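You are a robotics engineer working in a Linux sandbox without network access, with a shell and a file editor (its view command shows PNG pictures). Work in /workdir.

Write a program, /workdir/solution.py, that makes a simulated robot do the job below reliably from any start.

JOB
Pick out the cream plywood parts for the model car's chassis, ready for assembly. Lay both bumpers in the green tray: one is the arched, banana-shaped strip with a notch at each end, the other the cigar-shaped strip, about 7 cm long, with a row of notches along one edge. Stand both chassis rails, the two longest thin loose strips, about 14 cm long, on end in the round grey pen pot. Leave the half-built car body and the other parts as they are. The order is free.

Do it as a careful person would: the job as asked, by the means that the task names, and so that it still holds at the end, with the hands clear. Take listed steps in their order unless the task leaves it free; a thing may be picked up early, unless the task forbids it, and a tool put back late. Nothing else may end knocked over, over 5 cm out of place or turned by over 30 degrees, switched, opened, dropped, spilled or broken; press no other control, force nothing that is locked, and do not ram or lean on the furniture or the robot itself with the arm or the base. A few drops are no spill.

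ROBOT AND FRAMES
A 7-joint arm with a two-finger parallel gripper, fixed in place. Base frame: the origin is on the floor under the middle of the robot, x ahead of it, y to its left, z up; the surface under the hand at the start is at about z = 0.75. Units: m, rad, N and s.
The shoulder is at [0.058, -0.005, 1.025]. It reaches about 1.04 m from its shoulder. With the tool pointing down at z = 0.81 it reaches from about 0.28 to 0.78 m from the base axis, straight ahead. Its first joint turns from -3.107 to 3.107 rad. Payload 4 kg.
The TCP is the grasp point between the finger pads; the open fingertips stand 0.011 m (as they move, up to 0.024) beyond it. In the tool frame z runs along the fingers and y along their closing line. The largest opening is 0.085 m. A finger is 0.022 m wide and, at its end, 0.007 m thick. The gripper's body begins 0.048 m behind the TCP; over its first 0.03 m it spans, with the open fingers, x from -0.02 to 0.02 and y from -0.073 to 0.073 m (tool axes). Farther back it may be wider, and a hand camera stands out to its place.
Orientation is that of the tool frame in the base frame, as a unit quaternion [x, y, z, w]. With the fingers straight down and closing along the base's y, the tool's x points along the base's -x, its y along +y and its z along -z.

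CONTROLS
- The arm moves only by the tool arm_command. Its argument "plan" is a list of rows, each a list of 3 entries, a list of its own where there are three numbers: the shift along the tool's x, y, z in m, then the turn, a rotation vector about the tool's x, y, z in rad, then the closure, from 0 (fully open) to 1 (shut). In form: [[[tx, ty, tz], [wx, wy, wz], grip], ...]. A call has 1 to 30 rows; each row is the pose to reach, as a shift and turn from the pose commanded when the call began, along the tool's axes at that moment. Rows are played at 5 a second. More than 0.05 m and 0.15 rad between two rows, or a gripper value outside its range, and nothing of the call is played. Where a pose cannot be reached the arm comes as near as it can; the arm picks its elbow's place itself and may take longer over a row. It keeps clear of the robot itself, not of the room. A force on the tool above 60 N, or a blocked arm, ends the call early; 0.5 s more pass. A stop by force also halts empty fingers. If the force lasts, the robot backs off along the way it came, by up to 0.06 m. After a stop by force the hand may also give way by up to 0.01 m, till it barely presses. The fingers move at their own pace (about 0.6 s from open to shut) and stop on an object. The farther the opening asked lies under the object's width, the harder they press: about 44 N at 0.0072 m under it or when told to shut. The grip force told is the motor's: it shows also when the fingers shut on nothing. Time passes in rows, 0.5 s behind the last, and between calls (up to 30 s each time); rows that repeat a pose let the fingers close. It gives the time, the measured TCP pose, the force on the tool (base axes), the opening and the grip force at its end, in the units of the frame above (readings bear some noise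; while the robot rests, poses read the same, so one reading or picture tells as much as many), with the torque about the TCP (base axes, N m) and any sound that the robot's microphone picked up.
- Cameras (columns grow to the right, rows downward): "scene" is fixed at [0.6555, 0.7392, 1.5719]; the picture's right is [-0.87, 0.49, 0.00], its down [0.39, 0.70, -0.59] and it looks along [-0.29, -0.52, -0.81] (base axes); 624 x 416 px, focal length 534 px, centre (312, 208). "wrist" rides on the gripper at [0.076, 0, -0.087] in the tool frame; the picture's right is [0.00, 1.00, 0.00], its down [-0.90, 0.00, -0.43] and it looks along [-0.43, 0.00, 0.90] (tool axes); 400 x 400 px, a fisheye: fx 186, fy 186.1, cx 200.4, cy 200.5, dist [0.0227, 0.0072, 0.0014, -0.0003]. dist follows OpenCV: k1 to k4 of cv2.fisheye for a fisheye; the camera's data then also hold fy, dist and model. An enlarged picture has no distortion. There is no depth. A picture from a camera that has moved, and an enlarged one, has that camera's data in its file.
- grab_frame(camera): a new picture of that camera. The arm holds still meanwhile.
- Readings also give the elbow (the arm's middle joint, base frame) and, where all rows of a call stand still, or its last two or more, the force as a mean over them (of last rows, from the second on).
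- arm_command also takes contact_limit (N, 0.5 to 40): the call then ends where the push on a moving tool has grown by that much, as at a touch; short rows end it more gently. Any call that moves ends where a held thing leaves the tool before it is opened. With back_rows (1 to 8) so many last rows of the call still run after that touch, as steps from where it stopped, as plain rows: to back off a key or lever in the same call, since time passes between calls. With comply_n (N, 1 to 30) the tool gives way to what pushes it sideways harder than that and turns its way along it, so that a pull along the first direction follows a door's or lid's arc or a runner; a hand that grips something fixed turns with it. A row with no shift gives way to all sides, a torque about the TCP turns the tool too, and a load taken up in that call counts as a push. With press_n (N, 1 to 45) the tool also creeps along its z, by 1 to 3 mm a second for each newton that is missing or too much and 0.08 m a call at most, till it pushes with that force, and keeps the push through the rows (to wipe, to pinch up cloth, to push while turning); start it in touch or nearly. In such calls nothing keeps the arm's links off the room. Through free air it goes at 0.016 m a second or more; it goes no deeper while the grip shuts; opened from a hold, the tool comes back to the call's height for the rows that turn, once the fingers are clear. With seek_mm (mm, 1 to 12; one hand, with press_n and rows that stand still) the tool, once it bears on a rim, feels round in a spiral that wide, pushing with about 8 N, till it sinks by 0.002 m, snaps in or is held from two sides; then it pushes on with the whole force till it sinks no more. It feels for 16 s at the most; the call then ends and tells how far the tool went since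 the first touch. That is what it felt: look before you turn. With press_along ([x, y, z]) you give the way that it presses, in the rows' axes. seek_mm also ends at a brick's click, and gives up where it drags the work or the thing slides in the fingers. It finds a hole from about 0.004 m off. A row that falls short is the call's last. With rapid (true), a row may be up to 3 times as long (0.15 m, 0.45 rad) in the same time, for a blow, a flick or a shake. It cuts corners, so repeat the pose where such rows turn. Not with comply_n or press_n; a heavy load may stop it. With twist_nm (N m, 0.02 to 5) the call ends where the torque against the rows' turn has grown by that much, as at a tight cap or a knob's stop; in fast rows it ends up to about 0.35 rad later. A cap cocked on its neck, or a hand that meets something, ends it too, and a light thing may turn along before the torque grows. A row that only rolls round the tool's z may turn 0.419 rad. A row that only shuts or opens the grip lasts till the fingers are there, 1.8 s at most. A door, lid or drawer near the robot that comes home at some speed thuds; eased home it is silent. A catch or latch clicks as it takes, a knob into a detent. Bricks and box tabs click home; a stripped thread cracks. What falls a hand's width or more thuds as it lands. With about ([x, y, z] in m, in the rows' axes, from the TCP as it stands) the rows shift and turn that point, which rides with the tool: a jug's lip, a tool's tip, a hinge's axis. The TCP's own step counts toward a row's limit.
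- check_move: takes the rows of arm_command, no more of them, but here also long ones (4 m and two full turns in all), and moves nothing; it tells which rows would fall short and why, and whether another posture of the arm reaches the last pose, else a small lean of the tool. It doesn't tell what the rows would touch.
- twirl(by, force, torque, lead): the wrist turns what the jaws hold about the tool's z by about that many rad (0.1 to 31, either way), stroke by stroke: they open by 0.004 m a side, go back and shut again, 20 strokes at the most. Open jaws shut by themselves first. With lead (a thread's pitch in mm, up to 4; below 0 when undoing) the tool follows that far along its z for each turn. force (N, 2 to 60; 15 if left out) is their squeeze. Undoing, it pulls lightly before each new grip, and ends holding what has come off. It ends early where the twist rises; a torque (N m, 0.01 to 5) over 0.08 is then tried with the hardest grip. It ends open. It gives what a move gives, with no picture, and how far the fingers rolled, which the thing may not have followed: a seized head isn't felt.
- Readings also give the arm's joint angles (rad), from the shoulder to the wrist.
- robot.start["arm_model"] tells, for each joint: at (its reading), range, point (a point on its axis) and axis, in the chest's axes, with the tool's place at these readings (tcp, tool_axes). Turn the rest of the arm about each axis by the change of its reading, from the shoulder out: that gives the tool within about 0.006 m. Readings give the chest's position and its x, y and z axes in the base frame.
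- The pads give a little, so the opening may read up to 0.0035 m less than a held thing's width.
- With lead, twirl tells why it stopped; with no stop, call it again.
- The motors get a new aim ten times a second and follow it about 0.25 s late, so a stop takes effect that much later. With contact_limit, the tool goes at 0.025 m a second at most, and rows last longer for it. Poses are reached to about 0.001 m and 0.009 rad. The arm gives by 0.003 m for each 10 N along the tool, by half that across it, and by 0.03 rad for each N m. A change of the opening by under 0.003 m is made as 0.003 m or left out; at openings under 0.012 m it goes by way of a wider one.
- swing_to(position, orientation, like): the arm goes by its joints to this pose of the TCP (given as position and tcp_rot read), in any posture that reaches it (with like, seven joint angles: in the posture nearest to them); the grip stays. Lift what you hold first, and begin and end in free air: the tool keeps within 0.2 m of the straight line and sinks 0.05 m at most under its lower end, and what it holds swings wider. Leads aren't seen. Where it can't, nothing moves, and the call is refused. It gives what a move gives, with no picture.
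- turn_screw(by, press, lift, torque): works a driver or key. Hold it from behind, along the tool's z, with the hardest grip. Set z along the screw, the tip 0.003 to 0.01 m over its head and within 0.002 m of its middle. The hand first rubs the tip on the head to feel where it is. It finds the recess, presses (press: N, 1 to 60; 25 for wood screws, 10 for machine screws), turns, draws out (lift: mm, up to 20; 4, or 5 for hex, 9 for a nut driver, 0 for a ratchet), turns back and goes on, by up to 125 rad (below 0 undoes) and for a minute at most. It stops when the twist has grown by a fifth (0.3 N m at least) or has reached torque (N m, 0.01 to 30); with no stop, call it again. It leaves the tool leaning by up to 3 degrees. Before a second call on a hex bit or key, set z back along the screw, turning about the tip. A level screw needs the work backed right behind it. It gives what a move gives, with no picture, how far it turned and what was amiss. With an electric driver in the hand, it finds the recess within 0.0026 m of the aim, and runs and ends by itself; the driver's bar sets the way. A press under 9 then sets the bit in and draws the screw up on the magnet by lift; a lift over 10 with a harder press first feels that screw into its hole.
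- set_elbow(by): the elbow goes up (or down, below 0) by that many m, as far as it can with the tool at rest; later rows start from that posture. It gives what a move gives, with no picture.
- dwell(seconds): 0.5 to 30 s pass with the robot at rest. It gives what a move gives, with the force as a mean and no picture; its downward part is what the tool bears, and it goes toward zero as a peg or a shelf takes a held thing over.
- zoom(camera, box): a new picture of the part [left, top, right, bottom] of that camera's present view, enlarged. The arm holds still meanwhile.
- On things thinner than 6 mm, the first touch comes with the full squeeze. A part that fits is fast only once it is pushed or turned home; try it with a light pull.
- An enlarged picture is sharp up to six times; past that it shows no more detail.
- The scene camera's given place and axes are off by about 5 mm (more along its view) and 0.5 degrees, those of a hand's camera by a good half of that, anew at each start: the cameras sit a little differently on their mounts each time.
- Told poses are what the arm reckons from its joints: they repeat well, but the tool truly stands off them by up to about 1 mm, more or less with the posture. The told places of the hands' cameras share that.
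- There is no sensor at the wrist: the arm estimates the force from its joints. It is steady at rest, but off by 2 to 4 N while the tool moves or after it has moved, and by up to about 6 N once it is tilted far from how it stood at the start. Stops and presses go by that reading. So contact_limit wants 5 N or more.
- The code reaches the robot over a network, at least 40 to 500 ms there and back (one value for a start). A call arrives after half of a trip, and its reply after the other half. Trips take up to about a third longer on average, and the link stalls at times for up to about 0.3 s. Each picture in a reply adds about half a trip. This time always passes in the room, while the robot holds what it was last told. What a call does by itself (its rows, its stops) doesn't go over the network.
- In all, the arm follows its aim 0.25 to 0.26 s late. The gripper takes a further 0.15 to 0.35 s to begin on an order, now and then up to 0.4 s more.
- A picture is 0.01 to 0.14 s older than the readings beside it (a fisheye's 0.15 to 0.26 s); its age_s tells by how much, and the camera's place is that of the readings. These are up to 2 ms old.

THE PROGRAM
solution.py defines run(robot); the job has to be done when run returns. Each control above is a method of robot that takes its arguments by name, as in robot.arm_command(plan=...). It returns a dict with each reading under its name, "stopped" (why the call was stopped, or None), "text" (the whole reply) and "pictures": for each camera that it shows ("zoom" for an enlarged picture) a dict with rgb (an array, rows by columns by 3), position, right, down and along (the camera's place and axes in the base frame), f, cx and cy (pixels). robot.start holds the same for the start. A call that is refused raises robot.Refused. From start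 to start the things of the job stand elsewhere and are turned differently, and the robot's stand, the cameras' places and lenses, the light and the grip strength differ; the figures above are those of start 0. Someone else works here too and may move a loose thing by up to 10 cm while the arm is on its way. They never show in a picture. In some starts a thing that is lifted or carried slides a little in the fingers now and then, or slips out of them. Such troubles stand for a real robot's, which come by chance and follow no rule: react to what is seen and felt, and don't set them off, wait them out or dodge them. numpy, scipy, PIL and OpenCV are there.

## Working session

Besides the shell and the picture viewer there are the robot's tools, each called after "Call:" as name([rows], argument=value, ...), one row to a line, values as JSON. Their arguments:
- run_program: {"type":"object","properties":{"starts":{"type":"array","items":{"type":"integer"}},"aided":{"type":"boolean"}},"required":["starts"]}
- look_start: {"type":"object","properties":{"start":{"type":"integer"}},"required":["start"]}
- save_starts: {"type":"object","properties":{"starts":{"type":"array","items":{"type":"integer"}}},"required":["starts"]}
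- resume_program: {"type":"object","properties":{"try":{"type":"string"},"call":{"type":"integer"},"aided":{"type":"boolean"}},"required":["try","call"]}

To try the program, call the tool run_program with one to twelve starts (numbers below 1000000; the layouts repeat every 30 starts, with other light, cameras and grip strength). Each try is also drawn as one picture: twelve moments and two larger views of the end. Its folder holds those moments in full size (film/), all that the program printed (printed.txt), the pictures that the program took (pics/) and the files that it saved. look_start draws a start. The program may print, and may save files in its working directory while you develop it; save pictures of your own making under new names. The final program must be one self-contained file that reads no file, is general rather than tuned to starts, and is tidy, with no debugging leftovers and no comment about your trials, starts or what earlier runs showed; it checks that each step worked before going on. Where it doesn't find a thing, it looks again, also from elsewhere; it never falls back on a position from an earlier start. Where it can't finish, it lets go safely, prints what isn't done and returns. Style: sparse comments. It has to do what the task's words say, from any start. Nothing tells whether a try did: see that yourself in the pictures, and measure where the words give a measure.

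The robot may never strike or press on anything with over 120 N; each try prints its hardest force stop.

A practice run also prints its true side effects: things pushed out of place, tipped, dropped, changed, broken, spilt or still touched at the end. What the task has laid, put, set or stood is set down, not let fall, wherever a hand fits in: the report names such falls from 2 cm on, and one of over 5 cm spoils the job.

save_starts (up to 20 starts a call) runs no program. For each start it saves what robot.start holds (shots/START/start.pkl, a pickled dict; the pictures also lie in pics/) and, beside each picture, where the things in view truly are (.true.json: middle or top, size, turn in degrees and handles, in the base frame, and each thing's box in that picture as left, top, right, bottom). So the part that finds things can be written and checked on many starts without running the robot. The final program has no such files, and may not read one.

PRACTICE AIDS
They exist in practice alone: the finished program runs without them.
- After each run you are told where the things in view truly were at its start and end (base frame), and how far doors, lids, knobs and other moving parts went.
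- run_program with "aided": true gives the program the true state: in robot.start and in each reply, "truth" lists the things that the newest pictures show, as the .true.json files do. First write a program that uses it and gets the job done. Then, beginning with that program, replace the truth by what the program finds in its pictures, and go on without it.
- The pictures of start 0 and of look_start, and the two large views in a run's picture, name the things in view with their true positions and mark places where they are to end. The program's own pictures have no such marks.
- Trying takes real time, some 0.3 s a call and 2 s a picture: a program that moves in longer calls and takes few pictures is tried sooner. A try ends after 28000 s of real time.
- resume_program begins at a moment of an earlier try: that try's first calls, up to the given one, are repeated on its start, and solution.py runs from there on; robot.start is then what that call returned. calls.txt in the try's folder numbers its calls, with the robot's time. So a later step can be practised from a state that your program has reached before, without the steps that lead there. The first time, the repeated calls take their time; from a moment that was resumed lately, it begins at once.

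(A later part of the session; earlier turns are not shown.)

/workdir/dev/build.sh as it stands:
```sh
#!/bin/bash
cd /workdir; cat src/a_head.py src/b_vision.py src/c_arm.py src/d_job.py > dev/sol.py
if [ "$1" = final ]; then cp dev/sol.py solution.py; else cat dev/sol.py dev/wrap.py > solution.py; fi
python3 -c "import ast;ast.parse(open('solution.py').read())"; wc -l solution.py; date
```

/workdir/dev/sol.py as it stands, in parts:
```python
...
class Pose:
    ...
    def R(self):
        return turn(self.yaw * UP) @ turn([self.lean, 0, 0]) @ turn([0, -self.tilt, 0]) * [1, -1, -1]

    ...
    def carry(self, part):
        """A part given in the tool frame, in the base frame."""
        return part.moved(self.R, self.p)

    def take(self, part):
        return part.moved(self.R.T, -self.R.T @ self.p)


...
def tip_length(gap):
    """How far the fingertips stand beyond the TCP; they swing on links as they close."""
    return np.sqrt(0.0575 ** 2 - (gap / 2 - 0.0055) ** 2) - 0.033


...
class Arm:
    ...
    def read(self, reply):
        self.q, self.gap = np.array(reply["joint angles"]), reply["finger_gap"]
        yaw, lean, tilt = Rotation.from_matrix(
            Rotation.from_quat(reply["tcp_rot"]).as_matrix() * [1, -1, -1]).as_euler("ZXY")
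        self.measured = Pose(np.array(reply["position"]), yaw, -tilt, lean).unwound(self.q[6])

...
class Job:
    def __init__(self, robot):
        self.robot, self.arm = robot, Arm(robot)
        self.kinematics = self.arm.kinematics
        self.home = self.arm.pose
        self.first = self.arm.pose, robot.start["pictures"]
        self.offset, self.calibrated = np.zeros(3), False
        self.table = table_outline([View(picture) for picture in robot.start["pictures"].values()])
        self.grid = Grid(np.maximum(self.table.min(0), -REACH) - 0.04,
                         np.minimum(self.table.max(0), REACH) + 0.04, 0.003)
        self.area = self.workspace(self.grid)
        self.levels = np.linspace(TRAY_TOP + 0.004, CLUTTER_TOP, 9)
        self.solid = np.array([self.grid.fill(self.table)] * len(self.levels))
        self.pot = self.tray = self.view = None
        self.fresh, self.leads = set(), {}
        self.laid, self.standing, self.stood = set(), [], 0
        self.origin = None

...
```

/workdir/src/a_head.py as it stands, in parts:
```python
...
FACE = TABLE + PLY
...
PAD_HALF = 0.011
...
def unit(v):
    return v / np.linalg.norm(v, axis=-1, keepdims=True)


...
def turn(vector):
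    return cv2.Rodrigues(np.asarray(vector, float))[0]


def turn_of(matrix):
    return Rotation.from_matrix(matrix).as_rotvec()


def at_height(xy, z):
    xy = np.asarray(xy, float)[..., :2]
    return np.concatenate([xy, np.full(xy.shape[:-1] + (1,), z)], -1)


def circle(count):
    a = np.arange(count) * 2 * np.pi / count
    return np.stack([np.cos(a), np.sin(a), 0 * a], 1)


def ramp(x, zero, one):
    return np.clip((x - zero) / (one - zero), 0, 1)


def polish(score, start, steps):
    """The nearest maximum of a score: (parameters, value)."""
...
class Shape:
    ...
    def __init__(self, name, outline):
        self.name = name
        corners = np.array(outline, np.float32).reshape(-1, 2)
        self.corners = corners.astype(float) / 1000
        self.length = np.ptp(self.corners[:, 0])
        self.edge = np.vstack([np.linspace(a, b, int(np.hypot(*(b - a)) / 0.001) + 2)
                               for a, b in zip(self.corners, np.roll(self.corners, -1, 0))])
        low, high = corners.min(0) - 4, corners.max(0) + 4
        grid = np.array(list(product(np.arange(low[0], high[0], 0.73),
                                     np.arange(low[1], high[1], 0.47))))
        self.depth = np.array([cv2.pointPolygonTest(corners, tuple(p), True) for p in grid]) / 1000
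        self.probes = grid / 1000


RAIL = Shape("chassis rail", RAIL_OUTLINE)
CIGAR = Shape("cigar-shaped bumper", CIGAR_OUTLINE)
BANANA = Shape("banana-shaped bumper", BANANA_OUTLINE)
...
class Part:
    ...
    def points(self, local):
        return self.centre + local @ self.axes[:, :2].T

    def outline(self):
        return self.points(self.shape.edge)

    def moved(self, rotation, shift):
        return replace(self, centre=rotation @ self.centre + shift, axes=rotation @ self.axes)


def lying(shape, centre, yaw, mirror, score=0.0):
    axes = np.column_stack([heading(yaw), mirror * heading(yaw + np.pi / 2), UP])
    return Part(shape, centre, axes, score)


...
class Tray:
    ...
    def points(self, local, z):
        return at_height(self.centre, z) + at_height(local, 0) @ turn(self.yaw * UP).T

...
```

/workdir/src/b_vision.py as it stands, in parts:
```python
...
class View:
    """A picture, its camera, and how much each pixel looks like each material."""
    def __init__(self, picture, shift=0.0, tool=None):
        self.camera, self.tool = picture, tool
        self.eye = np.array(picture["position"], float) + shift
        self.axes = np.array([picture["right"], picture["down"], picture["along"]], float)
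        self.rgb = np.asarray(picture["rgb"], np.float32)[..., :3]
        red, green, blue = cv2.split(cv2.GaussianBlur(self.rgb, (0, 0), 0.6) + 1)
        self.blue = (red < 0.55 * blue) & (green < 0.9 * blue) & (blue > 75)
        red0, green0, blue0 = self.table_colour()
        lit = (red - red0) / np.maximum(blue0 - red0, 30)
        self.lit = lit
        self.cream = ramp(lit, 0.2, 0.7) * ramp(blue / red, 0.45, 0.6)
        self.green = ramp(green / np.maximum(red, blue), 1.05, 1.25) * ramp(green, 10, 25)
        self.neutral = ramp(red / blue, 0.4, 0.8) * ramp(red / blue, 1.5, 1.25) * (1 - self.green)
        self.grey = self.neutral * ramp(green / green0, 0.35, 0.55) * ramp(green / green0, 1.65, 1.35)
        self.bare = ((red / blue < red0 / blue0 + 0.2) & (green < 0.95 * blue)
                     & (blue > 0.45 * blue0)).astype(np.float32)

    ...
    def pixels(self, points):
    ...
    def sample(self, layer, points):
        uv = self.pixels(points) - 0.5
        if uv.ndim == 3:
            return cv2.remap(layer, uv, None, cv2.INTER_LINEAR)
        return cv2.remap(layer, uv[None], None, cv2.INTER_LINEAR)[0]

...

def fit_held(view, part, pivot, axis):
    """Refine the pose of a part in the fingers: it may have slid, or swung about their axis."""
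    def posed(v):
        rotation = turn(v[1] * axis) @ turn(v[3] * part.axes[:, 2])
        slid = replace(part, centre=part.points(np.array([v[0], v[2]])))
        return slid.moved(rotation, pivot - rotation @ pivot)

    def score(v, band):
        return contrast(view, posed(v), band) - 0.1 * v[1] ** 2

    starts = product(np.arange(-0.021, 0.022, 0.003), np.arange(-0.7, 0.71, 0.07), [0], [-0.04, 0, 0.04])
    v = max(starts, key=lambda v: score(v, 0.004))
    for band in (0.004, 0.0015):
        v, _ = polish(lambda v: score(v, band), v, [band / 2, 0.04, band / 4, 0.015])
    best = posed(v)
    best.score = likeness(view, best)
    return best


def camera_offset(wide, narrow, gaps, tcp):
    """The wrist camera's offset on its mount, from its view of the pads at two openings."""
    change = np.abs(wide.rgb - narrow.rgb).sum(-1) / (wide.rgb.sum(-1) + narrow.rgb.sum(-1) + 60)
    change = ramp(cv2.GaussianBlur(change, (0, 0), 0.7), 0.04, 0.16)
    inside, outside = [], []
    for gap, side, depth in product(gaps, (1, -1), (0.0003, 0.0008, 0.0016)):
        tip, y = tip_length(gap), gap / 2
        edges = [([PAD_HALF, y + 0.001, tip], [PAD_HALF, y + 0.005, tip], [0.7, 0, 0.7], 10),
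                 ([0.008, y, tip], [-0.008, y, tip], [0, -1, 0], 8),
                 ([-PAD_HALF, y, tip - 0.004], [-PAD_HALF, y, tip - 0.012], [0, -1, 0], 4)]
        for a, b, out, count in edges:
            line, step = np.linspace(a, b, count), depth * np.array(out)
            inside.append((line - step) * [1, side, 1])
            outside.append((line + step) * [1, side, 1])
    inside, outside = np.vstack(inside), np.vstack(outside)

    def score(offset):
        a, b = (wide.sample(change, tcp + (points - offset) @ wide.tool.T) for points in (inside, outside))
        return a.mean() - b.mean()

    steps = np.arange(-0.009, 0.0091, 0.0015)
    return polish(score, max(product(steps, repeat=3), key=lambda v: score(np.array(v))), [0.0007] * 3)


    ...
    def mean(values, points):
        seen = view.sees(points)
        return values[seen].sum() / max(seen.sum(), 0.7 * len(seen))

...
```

Call:
resume_program(try="005_start0", call=28, aided=true)

```text
start 0: the program ran to its end; ended at 188 s after 91 calls; force stops 0; side effects: none; picture: runs/010_start0/film.png
truly, at the start (base frame, m): front bumper middle [0.577, 0.403, 0.751], turned 33.0 degrees; parts tray top [0.658, 0.207, 0.751], turned 40.0 degrees; rear bumper middle [0.571, 0.444, 0.751], turned -4.0 degrees; chassis rail middle [0.535, 0.259, 0.751], turned 64.0 degrees; pen pot middle [0.497, 0.411, 0.799], turned -54.0 degrees; chassis rail middle [0.177, 0.374, 0.751], turned -85.0 degrees; parts tray middle [0.658, 0.207, 0.758], turned 40.0 degrees
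truly, at the end (base frame, m): front bumper middle [0.492, 0.313, 0.751], turned 32.0 degrees; parts tray top [0.658, 0.207, 0.751], turned 40.0 degrees; rear bumper middle [0.575, 0.445, 0.751], turned -1.0 degrees; chassis rail middle [0.535, 0.259, 0.751], turned 64.0 degrees; pen pot middle [0.425, 0.439, 0.799], turned -56.0 degrees; chassis rail middle [0.177, 0.374, 0.751], turned -85.0 degrees; dashboard middle [0.583, 0.5, 0.751], turned -64.0 degrees; console rib middle [0.601, 0.516, 0.751], turned -54.0 degrees; hub disc middle [0.636, 0.497, 0.751], turned 15.0 degrees; wing mirror middle [0.668, 0.47, 0.751], turned -71.0 degrees; wood chip middle [0.604, 0.355, 0.751], turned -57.0 degrees; side panel middle [0.559, 0.547, 0.807], turned 57.0 degrees; seat side middle [0.684, 0.435, 0.751], turned -23.0 degrees; side panel middle [0.545, 0.556, 0.757], turned 57.0 degrees; steering wheel middle [0.552, 0.56, 0.771], turned 147.0 degrees; bulkhead middle [0.572, 0.567, 0.78], turned 147.0 degrees
 dz=-0.2 Fz=-0.5 gap=0.0253 g=0.1 | dz=0.3 Fz=-0.1 gap=0.0163 g=10.4 | dz=2.3 Fz=2.0 gap=0.0 g=33.6
cigar- tilt 10 along 0 lean 0 w 0.0166 | dz=2.2 Fz=4.4 gap=0.0248 g=0.2 | dz=2.4 Fz=3.4 gap=0.014 g=0.4 | 
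cigar- tilt 10 along 0 lean 5 w 0.0166 | dz=-0.4 Fz=-0.2 gap=0.0248 g=0.1 | dz=0.3 Fz=0.6 gap=0.014 g=0.4 | 
cigar- tilt 10 along 0 lean -5 w 0.0166 | dz=-0.3 Fz=0.2 gap=0.0253 g=0.0 | dz=0.4 Fz=1.8 gap=0.0136 g=0.1 | 
cigar- tilt 10 along 0.012 lean 0 w 0.0163 | dz=-0.4 Fz=0.8 gap=0.0248 g=0.1 | dz=0.0 Fz=1.2 gap=0.0161 g=17.4 | dz=0.0 Fz=-0.9 gap=0.0161 g=44.4
cigar- tilt -10 along -0.012 lean 0 w 0.0164 | dz=-0.4 Fz=1.0 gap=0.0248 g=0.2 | dz=0.1 Fz=-1.3 gap=0.0161 g=17.1 | dz=-0.1 Fz=1.3 gap=0.0161 g=43.9
cigar- tilt -5 along 0 lean 0 w 0.0166 | dz=-0.3 Fz=0.6 gap=0.0248 g=0.2 | dz=2.7 Fz=0.6 gap=0.0147 g=0.1 | 
banana tilt 0 along 0 lean 0 w 0.0158 | dz=-0.3 Fz=-0.2 gap=0.0248 g=0.2 | dz=0.6 Fz=1.5 gap=0.0156 g=16.1 | dz=0.7 Fz=2.1 gap=0.0156 g=43.8
banana tilt 10 along 0 lean 0 w 0.0150 | dz=-0.3 Fz=0.7 gap=0.0244 g=0.2 | dz=0.2 Fz=-0.3 gap=0.0145 g=17.0 | dz=0.2 Fz=0.4 gap=0.0145 g=43.4
banana tilt 18 along 0 lean 0 w 0.0148 | dz=-0.3 Fz=-0.2 gap=0.0232 g=0.0 | dz=0.1 Fz=0.3 gap=0.0145 g=16.8 | dz=0.1 Fz=0.5 gap=0.0145 g=43.3
banana tilt -10 along 0 lean 0 w 0.0150 | dz=-0.2 Fz=0.6 gap=0.0232 g=0.4 | dz=0.1 Fz=1.4 gap=0.0152 g=16.8 | dz=0.1 Fz=2.4 gap=0.0152 g=43.5
banana tilt 0 along 0.008 lean 0 w 0.0188 | dz=-0.4 Fz=0.4 gap=0.0269 g=0.5 | dz=0.0 Fz=2.4 gap=0.0163 g=0.9 | 
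banana tilt 0 along -0.008 lean 0 w 0.0195 | dz=2.3 Fz=2.0 gap=0.0271 g=0.6 | dz=3.0 Fz=3.0 gap=0.0161 g=0.0 | 
banana tilt 10 along 0.008 lean 0 w 0.0165 | dz=-0.3 Fz=0.4 gap=0.0244 g=0.2 | dz=-0.1 Fz=1.6 gap=0.0147 g=4.8 | 
banana tilt 10 along -0.008 lean 0 w 0.0164 | dz=-0.3 Fz=1.0 gap=0.0244 g=0.2 | dz=0.0 Fz=1.9 gap=0.0147 g=20.5 | dz=0.0 Fz=1.9 gap=0.0147 g=43.3
banana tilt 28 along 0 lean 0 w 0.0147 | dz=-0.3 Fz=0.9 gap=0.0216 g=0.5 | dz=-0.1 Fz=2.0 gap=0.0147 g=16.1 | dz=-0.1 Fz=2.1 gap=0.0147 g=43.7
banana tilt 5 along 0 lean 0 w 0.0158 | dz=-0.3 Fz=0.3 gap=0.0237 g=0.2 | dz=-0.0 Fz=1.8 gap=0.0152 g=16.9 | dz=0.3 Fz=2.5 gap=0.0147 g=44.1
banana tilt 0 along 0.012 lean 0 w 0.0210 | dz=-0.3 Fz=-0.5 gap=0.0288 g=0.1 | dz=0.2 Fz=1.1 gap=0.0179 g=0.6 | 
banana tilt 10 along 0.018 lean 0 w 0.0209 | dz=-0.2 Fz=0.5 gap=0.0288 g=0.2 | dz=0.3 Fz=2.0 gap=0.0179 g=0.1 | 
banana tilt -5 along 0 lean 0 w 0.0158 | dz=-0.3 Fz=0.0 gap=0.0239 g=0.1 | dz=2.3 Fz=4.2 gap=0.0129 g=0.1 |
```

```bash
cd /workdir; cat runs/010_start0/printed.txt | head -12
```

```text
cigar- tilt 0 along 0.0 lean 0 w 0.0166 | dz=-0.2 Fz=0.3 gap=0.0237 g=0.1 | dz=0.1 Fz=0.0 gap=0.0163 g=17.3 | dz=0.1 Fz=0.0 gap=0.0163 g=44.2
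moved 0.0163
cigar- tilt -1 along 0 lean 0 w 0.0166 | dz=-0.3 Fz=1.1 gap=0.0253 g=0.1 | dz=0.1 Fz=-0.8 gap=0.0163 g=16.8 | dz=0.1 Fz=-0.9 gap=0.0163 g=43.7
cigar- tilt 1 along 0 lean 0 w 0.0166 | dz=0.5 Fz=-0.4 gap=0.0253 g=0.1 | dz=0.3 Fz=-0.3 gap=0.0163 g=16.3 | dz=0.3 Fz=-0.3 gap=0.0163 g=43.5
cigar- tilt 3 along 0 lean 0 w 0.0166 | dz=-0.3 Fz=-0.4 gap=0.0253 g=0.1 | dz=-0.2 Fz=-0.4 gap=0.0163 g=16.7 | dz=-0.0 Fz=-0.1 gap=0.0163 g=44.1
cigar- tilt 0 along -0.008 lean 0 w 0.0166 | dz=0.0 Fz=-0.5 gap=0.0253 g=0.1 | dz=0.3 Fz=-1.2 gap=0.0163 g=16.8 | dz=0.4 Fz=-1.2 gap=0.0163 g=43.5
cigar- tilt -2 along 0 lean 0 w 0.0166 | dz=-0.2 Fz=-0.5 gap=0.0253 g=0.1 | dz=0.3 Fz=-0.1 gap=0.0163 g=10.4 | dz=2.3 Fz=2.0 gap=0.0 g=33.6
cigar- tilt 10 along 0 lean 0 w 0.0166 | dz=2.2 Fz=4.4 gap=0.0248 g=0.2 | dz=2.4 Fz=3.4 gap=0.014 g=0.4 | 
cigar- tilt 10 along 0 lean 5 w 0.0166 | dz=-0.4 Fz=-0.2 gap=0.0248 g=0.1 | dz=0.3 Fz=0.6 gap=0.014 g=0.4 | 
cigar- tilt 10 along 0 lean -5 w 0.0166 | dz=-0.3 Fz=0.2 gap=0.0253 g=0.0 | dz=0.4 Fz=1.8 gap=0.0136 g=0.1 | 
cigar- tilt 10 along 0.012 lean 0 w 0.0163 | dz=-0.4 Fz=0.8 gap=0.0248 g=0.1 | dz=0.0 Fz=1.2 gap=0.0161 g=17.4 | dz=0.0 Fz=-0.9 gap=0.0161 g=44.4
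cigar- tilt -10 along -0.012 lean 0 w 0.0164 | dz=-0.4 Fz=1.0 gap=0.0248 g=0.2 | dz=0.1 Fz=-1.3 gap=0.0161 g=17.1 | dz=-0.1 Fz=1.3 gap=0.0161 g=43.9
```

```bash
cd /workdir; grep -A1 "zoom {'camera': 'wrist'" runs/005_start0/printed.txt | grep find_parts | sed 's/pitch=[-0-9.]* //g' | cut -c1-140 | awk '{print}' | head -70; ls -la runs/005_start0/log.pkl; tail -32 runs/005_start0/printed.txt | cut -c1-200
```

```text
 find_parts -> [] (0.3s)
 find_parts -> [<cigar- c=[0.5792, 0.405, 0.7549] yaw=34.3 s=0.971>, <cigar- c=[0.5759, 0.4486, 0.7448] yaw=176.2 s=0.612>] (0.6s)
 find_parts -> [<cigar- c=[0.5741, 0.4114, 0.7552] yaw=36.3 s=0.947>, <cigar- c=[0.575, 0.4504, 0.7444] yaw=179.3 s=0.617>] (0.6s)
 find_parts -> [<cigar- c=[0.6775, 0.2244, 0.7586] yaw=-13.8 s=0.968>, <cigar- c=[0.6775, 0.2244, 0.7587] yaw=-13.8 s=0.968>] (0.7s)
 find_parts -> [<banana c=[0.5727, 0.4465, 0.7551] yaw=-1.2 s=0.975>, <banana c=[0.5831, 0.5113, 0.7442] yaw=-70.0 s=0.475>] (0.5s)
 find_parts -> [<banana c=[0.5706, 0.4755, 0.7551] yaw=-6.2 s=0.931>, <banana c=[0.5483, 0.5459, 0.7559] yaw=26.2 s=0.507>] (0.6s)
 find_parts -> [<banana c=[0.5711, 0.4813, 0.7545] yaw=-10.7 s=0.856>, <banana c=[0.5779, 0.5211, 0.7541] yaw=-52.3 s=0.400>] (0.6s)
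 find_parts -> [<banana c=[0.5577, 0.2874, 0.7401] yaw=-110.6 s=0.498>, <banana c=[0.5292, 0.2396, 0.7529] yaw=-115.8 s=0.445>] (0.6s)
 find_parts -> [<banana c=[0.571, 0.4813, 0.755] yaw=-10.6 s=0.856>, <banana c=[0.5781, 0.5212, 0.7522] yaw=-53.0 s=0.396>] (0.6s)
 find_parts -> [<banana c=[0.5708, 0.4814, 0.7554] yaw=-10.6 s=0.855>, <banana c=[0.5812, 0.5261, 0.751] yaw=118.8 s=0.350>] (0.6s)
 find_parts -> [<banana c=[0.5557, 0.2839, 0.7423] yaw=57.9 s=0.453>, <banana c=[0.5291, 0.2394, 0.7526] yaw=-115.7 s=0.444>] (0.6s)
 find_parts -> [<banana c=[0.5708, 0.4814, 0.7554] yaw=-10.6 s=0.856>, <banana c=[0.5758, 0.5215, 0.7542] yaw=-46.8 s=0.417>] (0.6s)
 find_parts -> [<banana c=[0.6783, 0.231, 0.7488] yaw=164.9 s=0.621>, <banana c=[0.6783, 0.2309, 0.7489] yaw=164.9 s=0.621>] (1.2s)
 find_parts -> [] (0.2s)
 find_parts -> [<banana c=[0.5539, 0.2977, 0.7421] yaw=68.6 s=0.491>, <banana c=[0.5436, 0.2621, 0.7579] yaw=65.9 s=0.426>] (0.6s)
 find_parts -> [<banana c=[0.6799, 0.2265, 0.7499] yaw=165.1 s=0.560>, <banana c=[0.68, 0.2263, 0.7523] yaw=165.1 s=0.555>] (0.6s)
 find_parts -> [<banana c=[0.1708, 0.3458, 0.7422] yaw=-89.5 s=0.484>, <banana c=[0.1797, 0.3659, 0.757] yaw=-83.2 s=0.432>] (0.6s)
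 find_parts -> [] (0.2s)
 find_parts -> [<banana c=[0.5709, 0.4806, 0.7551] yaw=-10.6 s=0.922>, <banana c=[0.602, 0.5348, 0.7451] yaw=-53.0 s=0.386>] (0.6s)
 find_parts -> [<banana c=[0.5709, 0.481, 0.7547] yaw=-10.6 s=0.856>, <banana c=[0.5776, 0.5204, 0.7539] yaw=-51.0 s=0.415>] (0.6s)
 find_parts -> [<banana c=[0.3594, 0.6298, 0.7488] yaw=-35.6 s=0.351>, <banana c=[0.3731, 0.6285, 0.7493] yaw=-178.6 s=0.313>] (0.7s)
 find_parts -> [<banana c=[0.177, 0.3416, 0.7471] yaw=-90.7 s=0.444>, <banana c=[0.1769, 0.3703, 0.7581] yaw=-83.2 s=0.419>] (0.7s)
 find_parts -> [<banana c=[0.1769, 0.3415, 0.7469] yaw=-90.7 s=0.444>, <banana c=[0.1767, 0.3705, 0.7574] yaw=-83.5 s=0.421>] (0.7s)
 find_parts -> [<banana c=[0.1748, 0.3408, 0.7379] yaw=101.1 s=0.471>, <banana c=[0.1782, 0.3708, 0.7601] yaw=-85.8 s=0.435>] (0.7s)
 find_parts -> [<banana c=[0.1896, 0.7084, 0.7511] yaw=-39.2 s=0.487>, <banana c=[0.1983, 0.7126, 0.757] yaw=-14.7 s=0.467>] (0.6s)
 find_parts -> [<cigar- c=[0.6774, 0.2246, 0.7585] yaw=-13.8 s=0.969>, <cigar- c=[0.6774, 0.2246, 0.7586] yaw=-13.8 s=0.969>] (0.8s)
 find_parts -> [<chassi c=[0.5373, 0.2601, 0.7535] yaw=63.9 s=0.976>, <chassi c=[0.5123, 0.2091, 0.7536] yaw=-116.3 s=0.362>] (1.6s)
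 find_parts -> [<chassi c=[0.178, 0.3765, 0.7537] yaw=-85.1 s=0.974>, <chassi c=[0.1731, 0.433, 0.7541] yaw=94.7 s=0.360>] (1.3s)
 find_parts -> [<chassi c=[0.5374, 0.26, 0.7535] yaw=64.2 s=0.976>, <chassi c=[0.5128, 0.2089, 0.7536] yaw=-116.0 s=0.363>] (1.3s)
 find_parts -> [<chassi c=[0.5384, 0.2598, 0.7534] yaw=64.7 s=0.976>, <chassi c=[0.5142, 0.2087, 0.7545] yaw=-115.5 s=0.351>] (1.9s)
 find_parts -> [<chassi c=[0.5394, 0.2592, 0.7536] yaw=64.1 s=0.976>, <chassi c=[0.5147, 0.2082, 0.7542] yaw=-116.1 s=0.351>] (2.0s)
-rw-r--r-- 1 agent agent 104270262 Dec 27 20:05 runs/005_start0/log.pkl
   #404 arm_command rows=3 t=815.4 p=[0.5094, 0.2042, 0.7811] F=[1.9, 0.7, 0.8] gap=0.0255 q=[-0.24, 0.82, -0.6, 2.04, -0.12, 0.07, 1.11]  
   #405 arm_command rows=11 t=818.4 p=[0.5109, 0.2041, 0.7761] F=[1.0, -0.3, -1.2] gap=0.0255 q=[-0.24, 0.83, -0.59, 2.04, -0.11, 0.06, 1.11] STOP stopped in row 11: the force on the tool changed by a
 touch -> -0.0002 (0.0s)
   #406 arm_command rows=1 t=819.6 p=[0.511, 0.2041, 0.7765] F=[1.4, 0.7, -0.9] gap=0.0129 q=[-0.24, 0.83, -0.59, 2.04, -0.11, 0.06, 1.11]  
   #407 arm_command rows=4 t=821.0 p=[0.5096, 0.2042, 0.806] F=[1.3, 0.6, -3.5] gap=0.0129 q=[-0.25, 0.76, -0.61, 2.04, -0.13, 0.14, 1.09]  
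   #408 zoom {'camera': 'wrist', 'box': [85, 64, 315, 294]}
 fit_held -> <chassi c=[0.5364, 0.2602, 0.7837] yaw=64.5 pitch=0.8 s=0.942> (0.7s)
 route -> [<Pose [0.5103, 0.2047, 0.8061] [64.0, 30.0, 0.0]>, <Pose [0.4098, 0.4347, 1.0354] [-28.9, -47.1, 0.0]>, <Pose [0.4098, 0.4347, 1.0354] [-28.9, -47.1, 0.0]>] (0.0s)
   #409 check every row is in reach
   #410 arm_command rows=24 t=827.7 p=[0.4103, 0.4339, 1.0356] F=[1.9, 0.2, -2.2] gap=0.0129 q=[0.58, 0.89, 0.13, 0.83, -0.8, 1.88, -1.05]  
   #411 zoom {'camera': 'wrist', 'box': [84, 61, 316, 293]}
 fit_held -> <chassi c=[0.4005, 0.4389, 0.957] yaw=-26.6 pitch=-81.2 s=0.583> (0.6s)
   #412 grab_frame {'camera': 'wrist'}
 find_pot -> [[0.428, 0.4362], 1.8644] (0.7s)
 find_tray -> None (0.0s)
 route -> [<Pose [0.4098, 0.4347, 1.0354] [-28.9, -47.1, 0.0]>, <Pose [0.4138, 0.4305, 1.0354] [-29.5, -47.1, 0.0]>, <Pose [0.4138, 0.4305, 1.0354] [-29.5, -47.1, 0.0]>] (0.0s)
   #413 check every row is in reach
   #414 arm_command rows=1 t=830.7 p=[0.4139, 0.4302, 1.0354] F=[1.5, 0.9, -1.0] gap=0.0129 q=[0.57, 0.88, 0.14, 0.83, -0.8, 1.88, -1.05]  
   #415 arm_command rows=12 t=833.8 p=[0.4134, 0.4304, 0.8953] F=[2.1, 0.9, 0.0] gap=0.0129 q=[0.59, 1.01, 0.15, 1.03, -0.78, 1.64, -0.82]  
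   #416 arm_command rows=19 t=837.7 p=[0.4137, 0.4307, 0.8853] F=[1.6, 2.0, -2.1] gap=0.0129 q=[0.59, 1.02, 0.15, 1.04, -0.78, 1.63, -0.81] STOP stopped in row 17: the force on the tool changed by as 
 touch -> -0.0001 (0.0s)
   #417 arm_command rows=1 t=839.1 p=[0.4138, 0.4306, 0.8852] F=[1.7, 1.8, -2.3] gap=0.0255 q=[0.58, 1.03, 0.15, 1.04, -0.78, 1.63, -0.81]  
   #418 arm_command rows=5 t=840.8 p=[0.4463, 0.4113, 0.9183] F=[0.1, 1.8, -2.3] gap=0.0255 q=[0.53, 1.04, 0.15, 0.9, -0.77, 1.76, -0.86]  
   #419 arm_command rows=2 t=841.8 p=[0.4461, 0.4115, 0.9546] F=[1.2, 2.3, -2.2] gap=0.0255 q=[0.52, 1.0, 0.14, 0.86, -0.77, 1.81, -0.91]  
   #420 arm_command rows=16 t=845.6 p=[0.3754, 0.3814, 0.9549] F=[1.8, 1.1, -1.9] gap=0.0255 q=[0.96, 0.52, 0.13, 1.47, -0.07, 1.16, -0.02]  
   #421 grab_frame {'camera': 'wrist'}
 find_pot -> [[0.4275, 0.4386], 1.7633] (0.4s)
 find_tray -> Tray(centre=array([0.65949138, 0.20761183]), yaw=np.float64(3.844882085962609), score=np.float64(0.7673018229811103)) (0.1s)
   #422 zoom {'camera': 'wrist', 'box': [112, 28, 282, 198]}
 find_standing -> [[[0.4075, 0.4346, 0.753], [0.3931, 0.4647, 0.8859]], [[0.4115, 0.4626, 0.753], [0.4173, 0.4754, 0.8893]]] (0.2s)
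laid ['cigar-shaped bumper'] stood 3 3
cpu 339
```

```bash
cd /workdir; python3 - <<'E'
s=open('src/a_head.py').read()
old=s[s.index("        self.edge = np.vstack("):s.index("        low, high = corners.min(0) - 4")]
new='''        sides = np.roll(self.corners, -1, 0) - self.corners
        counts = (np.linalg.norm(sides, axis=1) / 0.001).astype(int) + 1
        self.edge = np.vstack([a + side * (np.arange(n)[:, None] + 0.5) / n
                               for a, side, n in zip(self.corners, sides, counts)])
        outward = np.sign(cv2.contourArea(corners, oriented=True)) * unit(sides)[:, ::-1] * [1, -1]
        self.normals = np.repeat(outward, counts, 0)
'''
s=s.replace(old,new); open('src/a_head.py','w').write(s)
s=open('src/b_vision.py').read()
old=s[s.index("def fit_held("):s.index("def camera_offset(")]
new='''def sharpness(view, part, span, pivot):
    """How well a part's outline, away from the fingers, runs along edges of a pale thing."""
    edge, step = part.shape.edge, span * part.shape.normals
    inner, outer = (view.sample(view.rgb, part.points(edge + k * step)) + 10 for k in (-1, 1))
    jump = ramp(np.abs(inner - outer).sum(1) / (inner + outer).sum(1), 0.01, 0.1)
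    pale = ramp(inner[:, 0] / inner[:, 2], 0.6, 0.8) * ramp(inner[:, 1], 50, 80)
    free = np.linalg.norm(part.points(edge) - pivot, axis=1) > 0.016
    return np.mean((jump * pale)[free])


def fit_held(view, part, pivot, axis):
    """The pose of a part in the fingers: it may have slid, or swung about their axis."""
    def posed(v):
        rotation = turn(v[1] * axis) @ turn(v[3] * part.axes[:, 2])
        slid = replace(part, centre=part.points(np.array([v[0], v[2]])))
        return slid.moved(rotation, pivot - rotation @ pivot)

    def score(v, span):
        return sharpness(view, posed(v), span, pivot) - 0.05 * abs(v[1]) - abs(v[0])

    starts = product(np.arange(-0.021, 0.022, 0.003), np.arange(-0.9, 0.91, 0.075), [0], [-0.03, 0, 0.03])
    fits = []
    for v in [np.zeros(4)] + sorted(starts, key=lambda v: -score(v, 0.0016))[:4]:
        for span in (0.0016, 0.0008):
            v, value = polish(lambda v: score(v, span), v, [span, 0.03, span / 2, 0.012])
        fits.append((value, v))
    value, v = max(fits, key=lambda fit: fit[0])
    return replace(posed(v), score=value)


'''
s=s.replace(old,new); open('src/b_vision.py','w').write(s)
E
dev/build.sh; cat > dev/t2.py <<'E'
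import sys,pickle,time; sys.path.insert(0,'/workdir/dev')
from sol import *
log=pickle.load(open('/workdir/runs/005_start0/log.pkl','rb'))
print([(s.name, np.mean([cv2.pointPolygonTest((s.corners*1000).astype(np.float32), tuple((e+0.0005*n)*1000), False)<0 for e,n in zip(s.edge,s.normals)])) for s in (RAIL,CIGAR,BANANA)])
arm=Arm(type('R',(),{'start':log[0][2]})())
off=np.array([-0.0012,0.0005,0.0061])
def state(n):
    k=n
    while 'position' not in log[k][2]: k-=1
    arm.read(log[k][2]); R=arm.measured.R
    return View(log[n][2]['pictures']['zoom'],R@off,R)
ims=[]
for shape,c,yaw,g,tilt,ns in ((CIGAR,[0.5738,0.4114],36.3,44,1,(46,49)),(RAIL,[0.1772,0.3715],-85.1,228,1,(230,233)),(RAIL,[0.5337,0.2552],64.3,266,1,(268,271)),(RAIL,[0.5366,0.2603],64.7,336,1,(338,342)),(RAIL,[0.5364,0.2602],64.3,406,1,(408,411))):
    arm.read(log[g][2]); P=arm.measured
    best=None
    for n in ns:
        view=state(n); R=arm.measured.R; pivot=arm.measured.p+R@[-PAD_HALF,0,tip_length(arm.gap)]
        if best is None:
            cands=[P.take(lying(shape,at_height(c,FACE),np.radians(yaw)+f,m)) for f in (0,np.pi) for m in (1,-1)]
            best=max(cands,key=lambda h:fit_held(view,arm.measured.carry(h),pivot,R[:,1]).score)
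        for d,a in ((0,0),(0.008,0),(0,0.3),(-0.006,-0.25)):
            p=arm.measured.carry(best); rot=turn(a*R[:,1]); p=replace(p,centre=p.points(np.array([d,0]))).moved(rot,pivot-rot@pivot)
            t=time.time(); f=fit_held(view,p,pivot,R[:,1]); h=arm.measured.take(f)
            print(n,d,a,'score %.3f'%f.score,'dc',np.round((h.centre-best.centre)*1000,1),'rot',np.degrees(turn_of(h.axes@np.linalg.inv(best.axes))).round(1),'%.1fs'%(time.time()-t))
            if d==0 and a==0:
                im=cv2.resize(view.rgb.astype(np.uint8)[...,::-1].copy(),None,fx=1.25,fy=1.25)
                for u in view.pixels(f.outline()): cv2.circle(im,tuple((u*1.25).astype(int)),0,(0,0,255),-1)
                ims.append(im)
cv2.imwrite('/tmp/s.png',np.vstack([np.hstack(ims[i:i+4]) for i in (0,4)]))
E
python3 dev/t2.py
```

```text
1302 solution.py
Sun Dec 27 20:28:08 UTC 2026
[('chassis rail', np.float64(1.0)), ('cigar-shaped bumper', np.float64(1.0)), ('banana-shaped bumper', np.float64(1.0))]
46 0 0 score 0.998 dc [-0.5  0.4 -0. ] rot [ 0.1 -0.7 -0.2] 0.5s
46 0.008 0 score 0.990 dc [-0.6  0.3  0.1] rot [-0.  -1.5  0.1] 0.6s
46 0 0.3 score 0.983 dc [-0.6  0.2  0.1] rot [-0.1 -1.4  0.2] 0.5s
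46 -0.006 -0.25 score 0.985 dc [-0.6  0.2  0.4] rot [-0.1 -3.4  0.2] 0.6s
49 0 0 score 0.971 dc [0.3 0.5 0.4] rot [-0.1 -1.3  0.2] 0.5s
49 0.008 0 score 0.964 dc [0.3 0.5 0.4] rot [-0.1 -1.3  0.3] 0.5s
49 0 0.3 score 0.956 dc [0.3 0.5 0.4] rot [-0.1 -1.4  0.3] 0.4s
49 -0.006 -0.25 score 0.957 dc [-0.1  0.4  0.9] rot [-0.  -4.5  0.1] 0.4s
230 0 0 score 0.999 dc [ 0.9  0.5 -0.5] rot [ 0.1  0.9 -0.1] 0.6s
230 0.008 0 score 0.993 dc [1.2 0.6 0.2] rot [-0.   0.4  0. ] 0.5s
230 0 0.3 score 0.986 dc [ 0.9  0.5 -0.9] rot [ 0.   1.2 -0. ] 0.5s
230 -0.006 -0.25 score 0.980 dc [ 1.   0.4 -0.3] rot [-0.   0.7  0.1] 0.5s
233 0 0 score 0.886 dc [ 0.6  0.6 -1. ] rot [-0.3  1.1  0.5] 0.5s
233 0.008 0 score 0.880 dc [ 0.8  0.7 -0.6] rot [-0.3  0.9  0.5] 0.5s
233 0 0.3 score 0.874 dc [ 0.6  0.6 -1.1] rot [-0.3  1.2  0.4] 0.5s
233 -0.006 -0.25 score 0.870 dc [ 0.6  0.7 -1. ] rot [-0.2  1.1  0.3] 0.5s
268 0 0 score 0.993 dc [-0.  -0.8 -0.5] rot [-0.2  0.4  0.5] 0.5s
268 0.008 0 score 0.984 dc [-0.1 -1.  -0.4] rot [-0.1  0.3  0.2] 0.5s
268 0 0.3 score 0.978 dc [-0.1 -0.7 -0.4] rot [-0.2  0.3  0.6] 0.5s
268 -0.006 -0.25 score 0.974 dc [ 0.  -0.7 -0.6] rot [-0.2  0.5  0.6] 0.5s
271 0 0 score 0.946 dc [-1.5  0.2 -1.6] rot [-0.2  0.9  0.4] 0.4s
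271 0.008 0 score 0.943 dc [-1.5  0.2 -1.9] rot [-0.2  1.2  0.5] 0.5s
271 0 0.3 score 0.935 dc [-1.5  0.2 -1.7] rot [-0.2  1.   0.5] 0.5s
271 -0.006 -0.25 score 0.928 dc [-1.5  0.2 -1.7] rot [-0.1  1.   0.4] 0.5s
338 0 0 score 0.999 dc [ 0.8 -0.5 -0.2] rot [ 0.1  0.5 -0.4] 0.5s
338 0.008 0 score 0.993 dc [ 1.1 -0.5  0.1] rot [ 0.2  0.2 -0.4] 0.5s
338 0 0.3 score 0.985 dc [ 0.9 -0.3 -0.8] rot [ 0.1  0.9 -0.4] 0.4s
338 -0.006 -0.25 score 0.980 dc [ 0.8 -0.4 -0.3] rot [ 0.1  0.5 -0.4] 0.5s
342 0 0 score 0.840 dc [ 1.6 -0.5 -0.2] rot [-0.   0.7  0. ] 0.4s
342 0.008 0 score 0.835 dc [ 1.6 -0.5 -0.2] rot [-0.   0.6  0. ] 0.5s
342 0 0.3 score 0.826 dc [ 1.6 -0.5 -0.2] rot [-0.   0.7  0. ] 0.5s
342 -0.006 -0.25 score 0.821 dc [ 1.5 -0.5 -0.3] rot [-0.   0.7  0. ] 0.5s
408 0 0 score 0.998 dc [ 1.1  1.6 -0.2] rot [ 0.2  0.7 -0.3] 0.4s
408 0.008 0 score 0.993 dc [ 1.2  1.6 -0. ] rot [ 0.2  0.6 -0.3] 0.5s
408 0 0.3 score 0.985 dc [ 1.1  1.3 -0.4] rot [ 0.   0.8 -0.1] 0.5s
408 -0.006 -0.25 score 0.980 dc [ 1.1  1.4 -0.3] rot [ 0.1  0.8 -0.1] 0.5s
411 0 0 score 0.981 dc [1.3 2.  0.4] rot [ 0.1  0.3 -0.1] 0.4s
411 0.008 0 score 0.976 dc [1.5 2.  0.8] rot [ 0.1  0.  -0.1] 0.5s
411 0 0.3 score 0.968 dc [ 1.3  2.  -0.2] rot [ 0.   0.8 -0.1] 0.4s
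411 -0.006 -0.25 score 0.966 dc [ 1.1  2.  -0.3] rot [ 0.   0.8 -0.1] 0.4s
```

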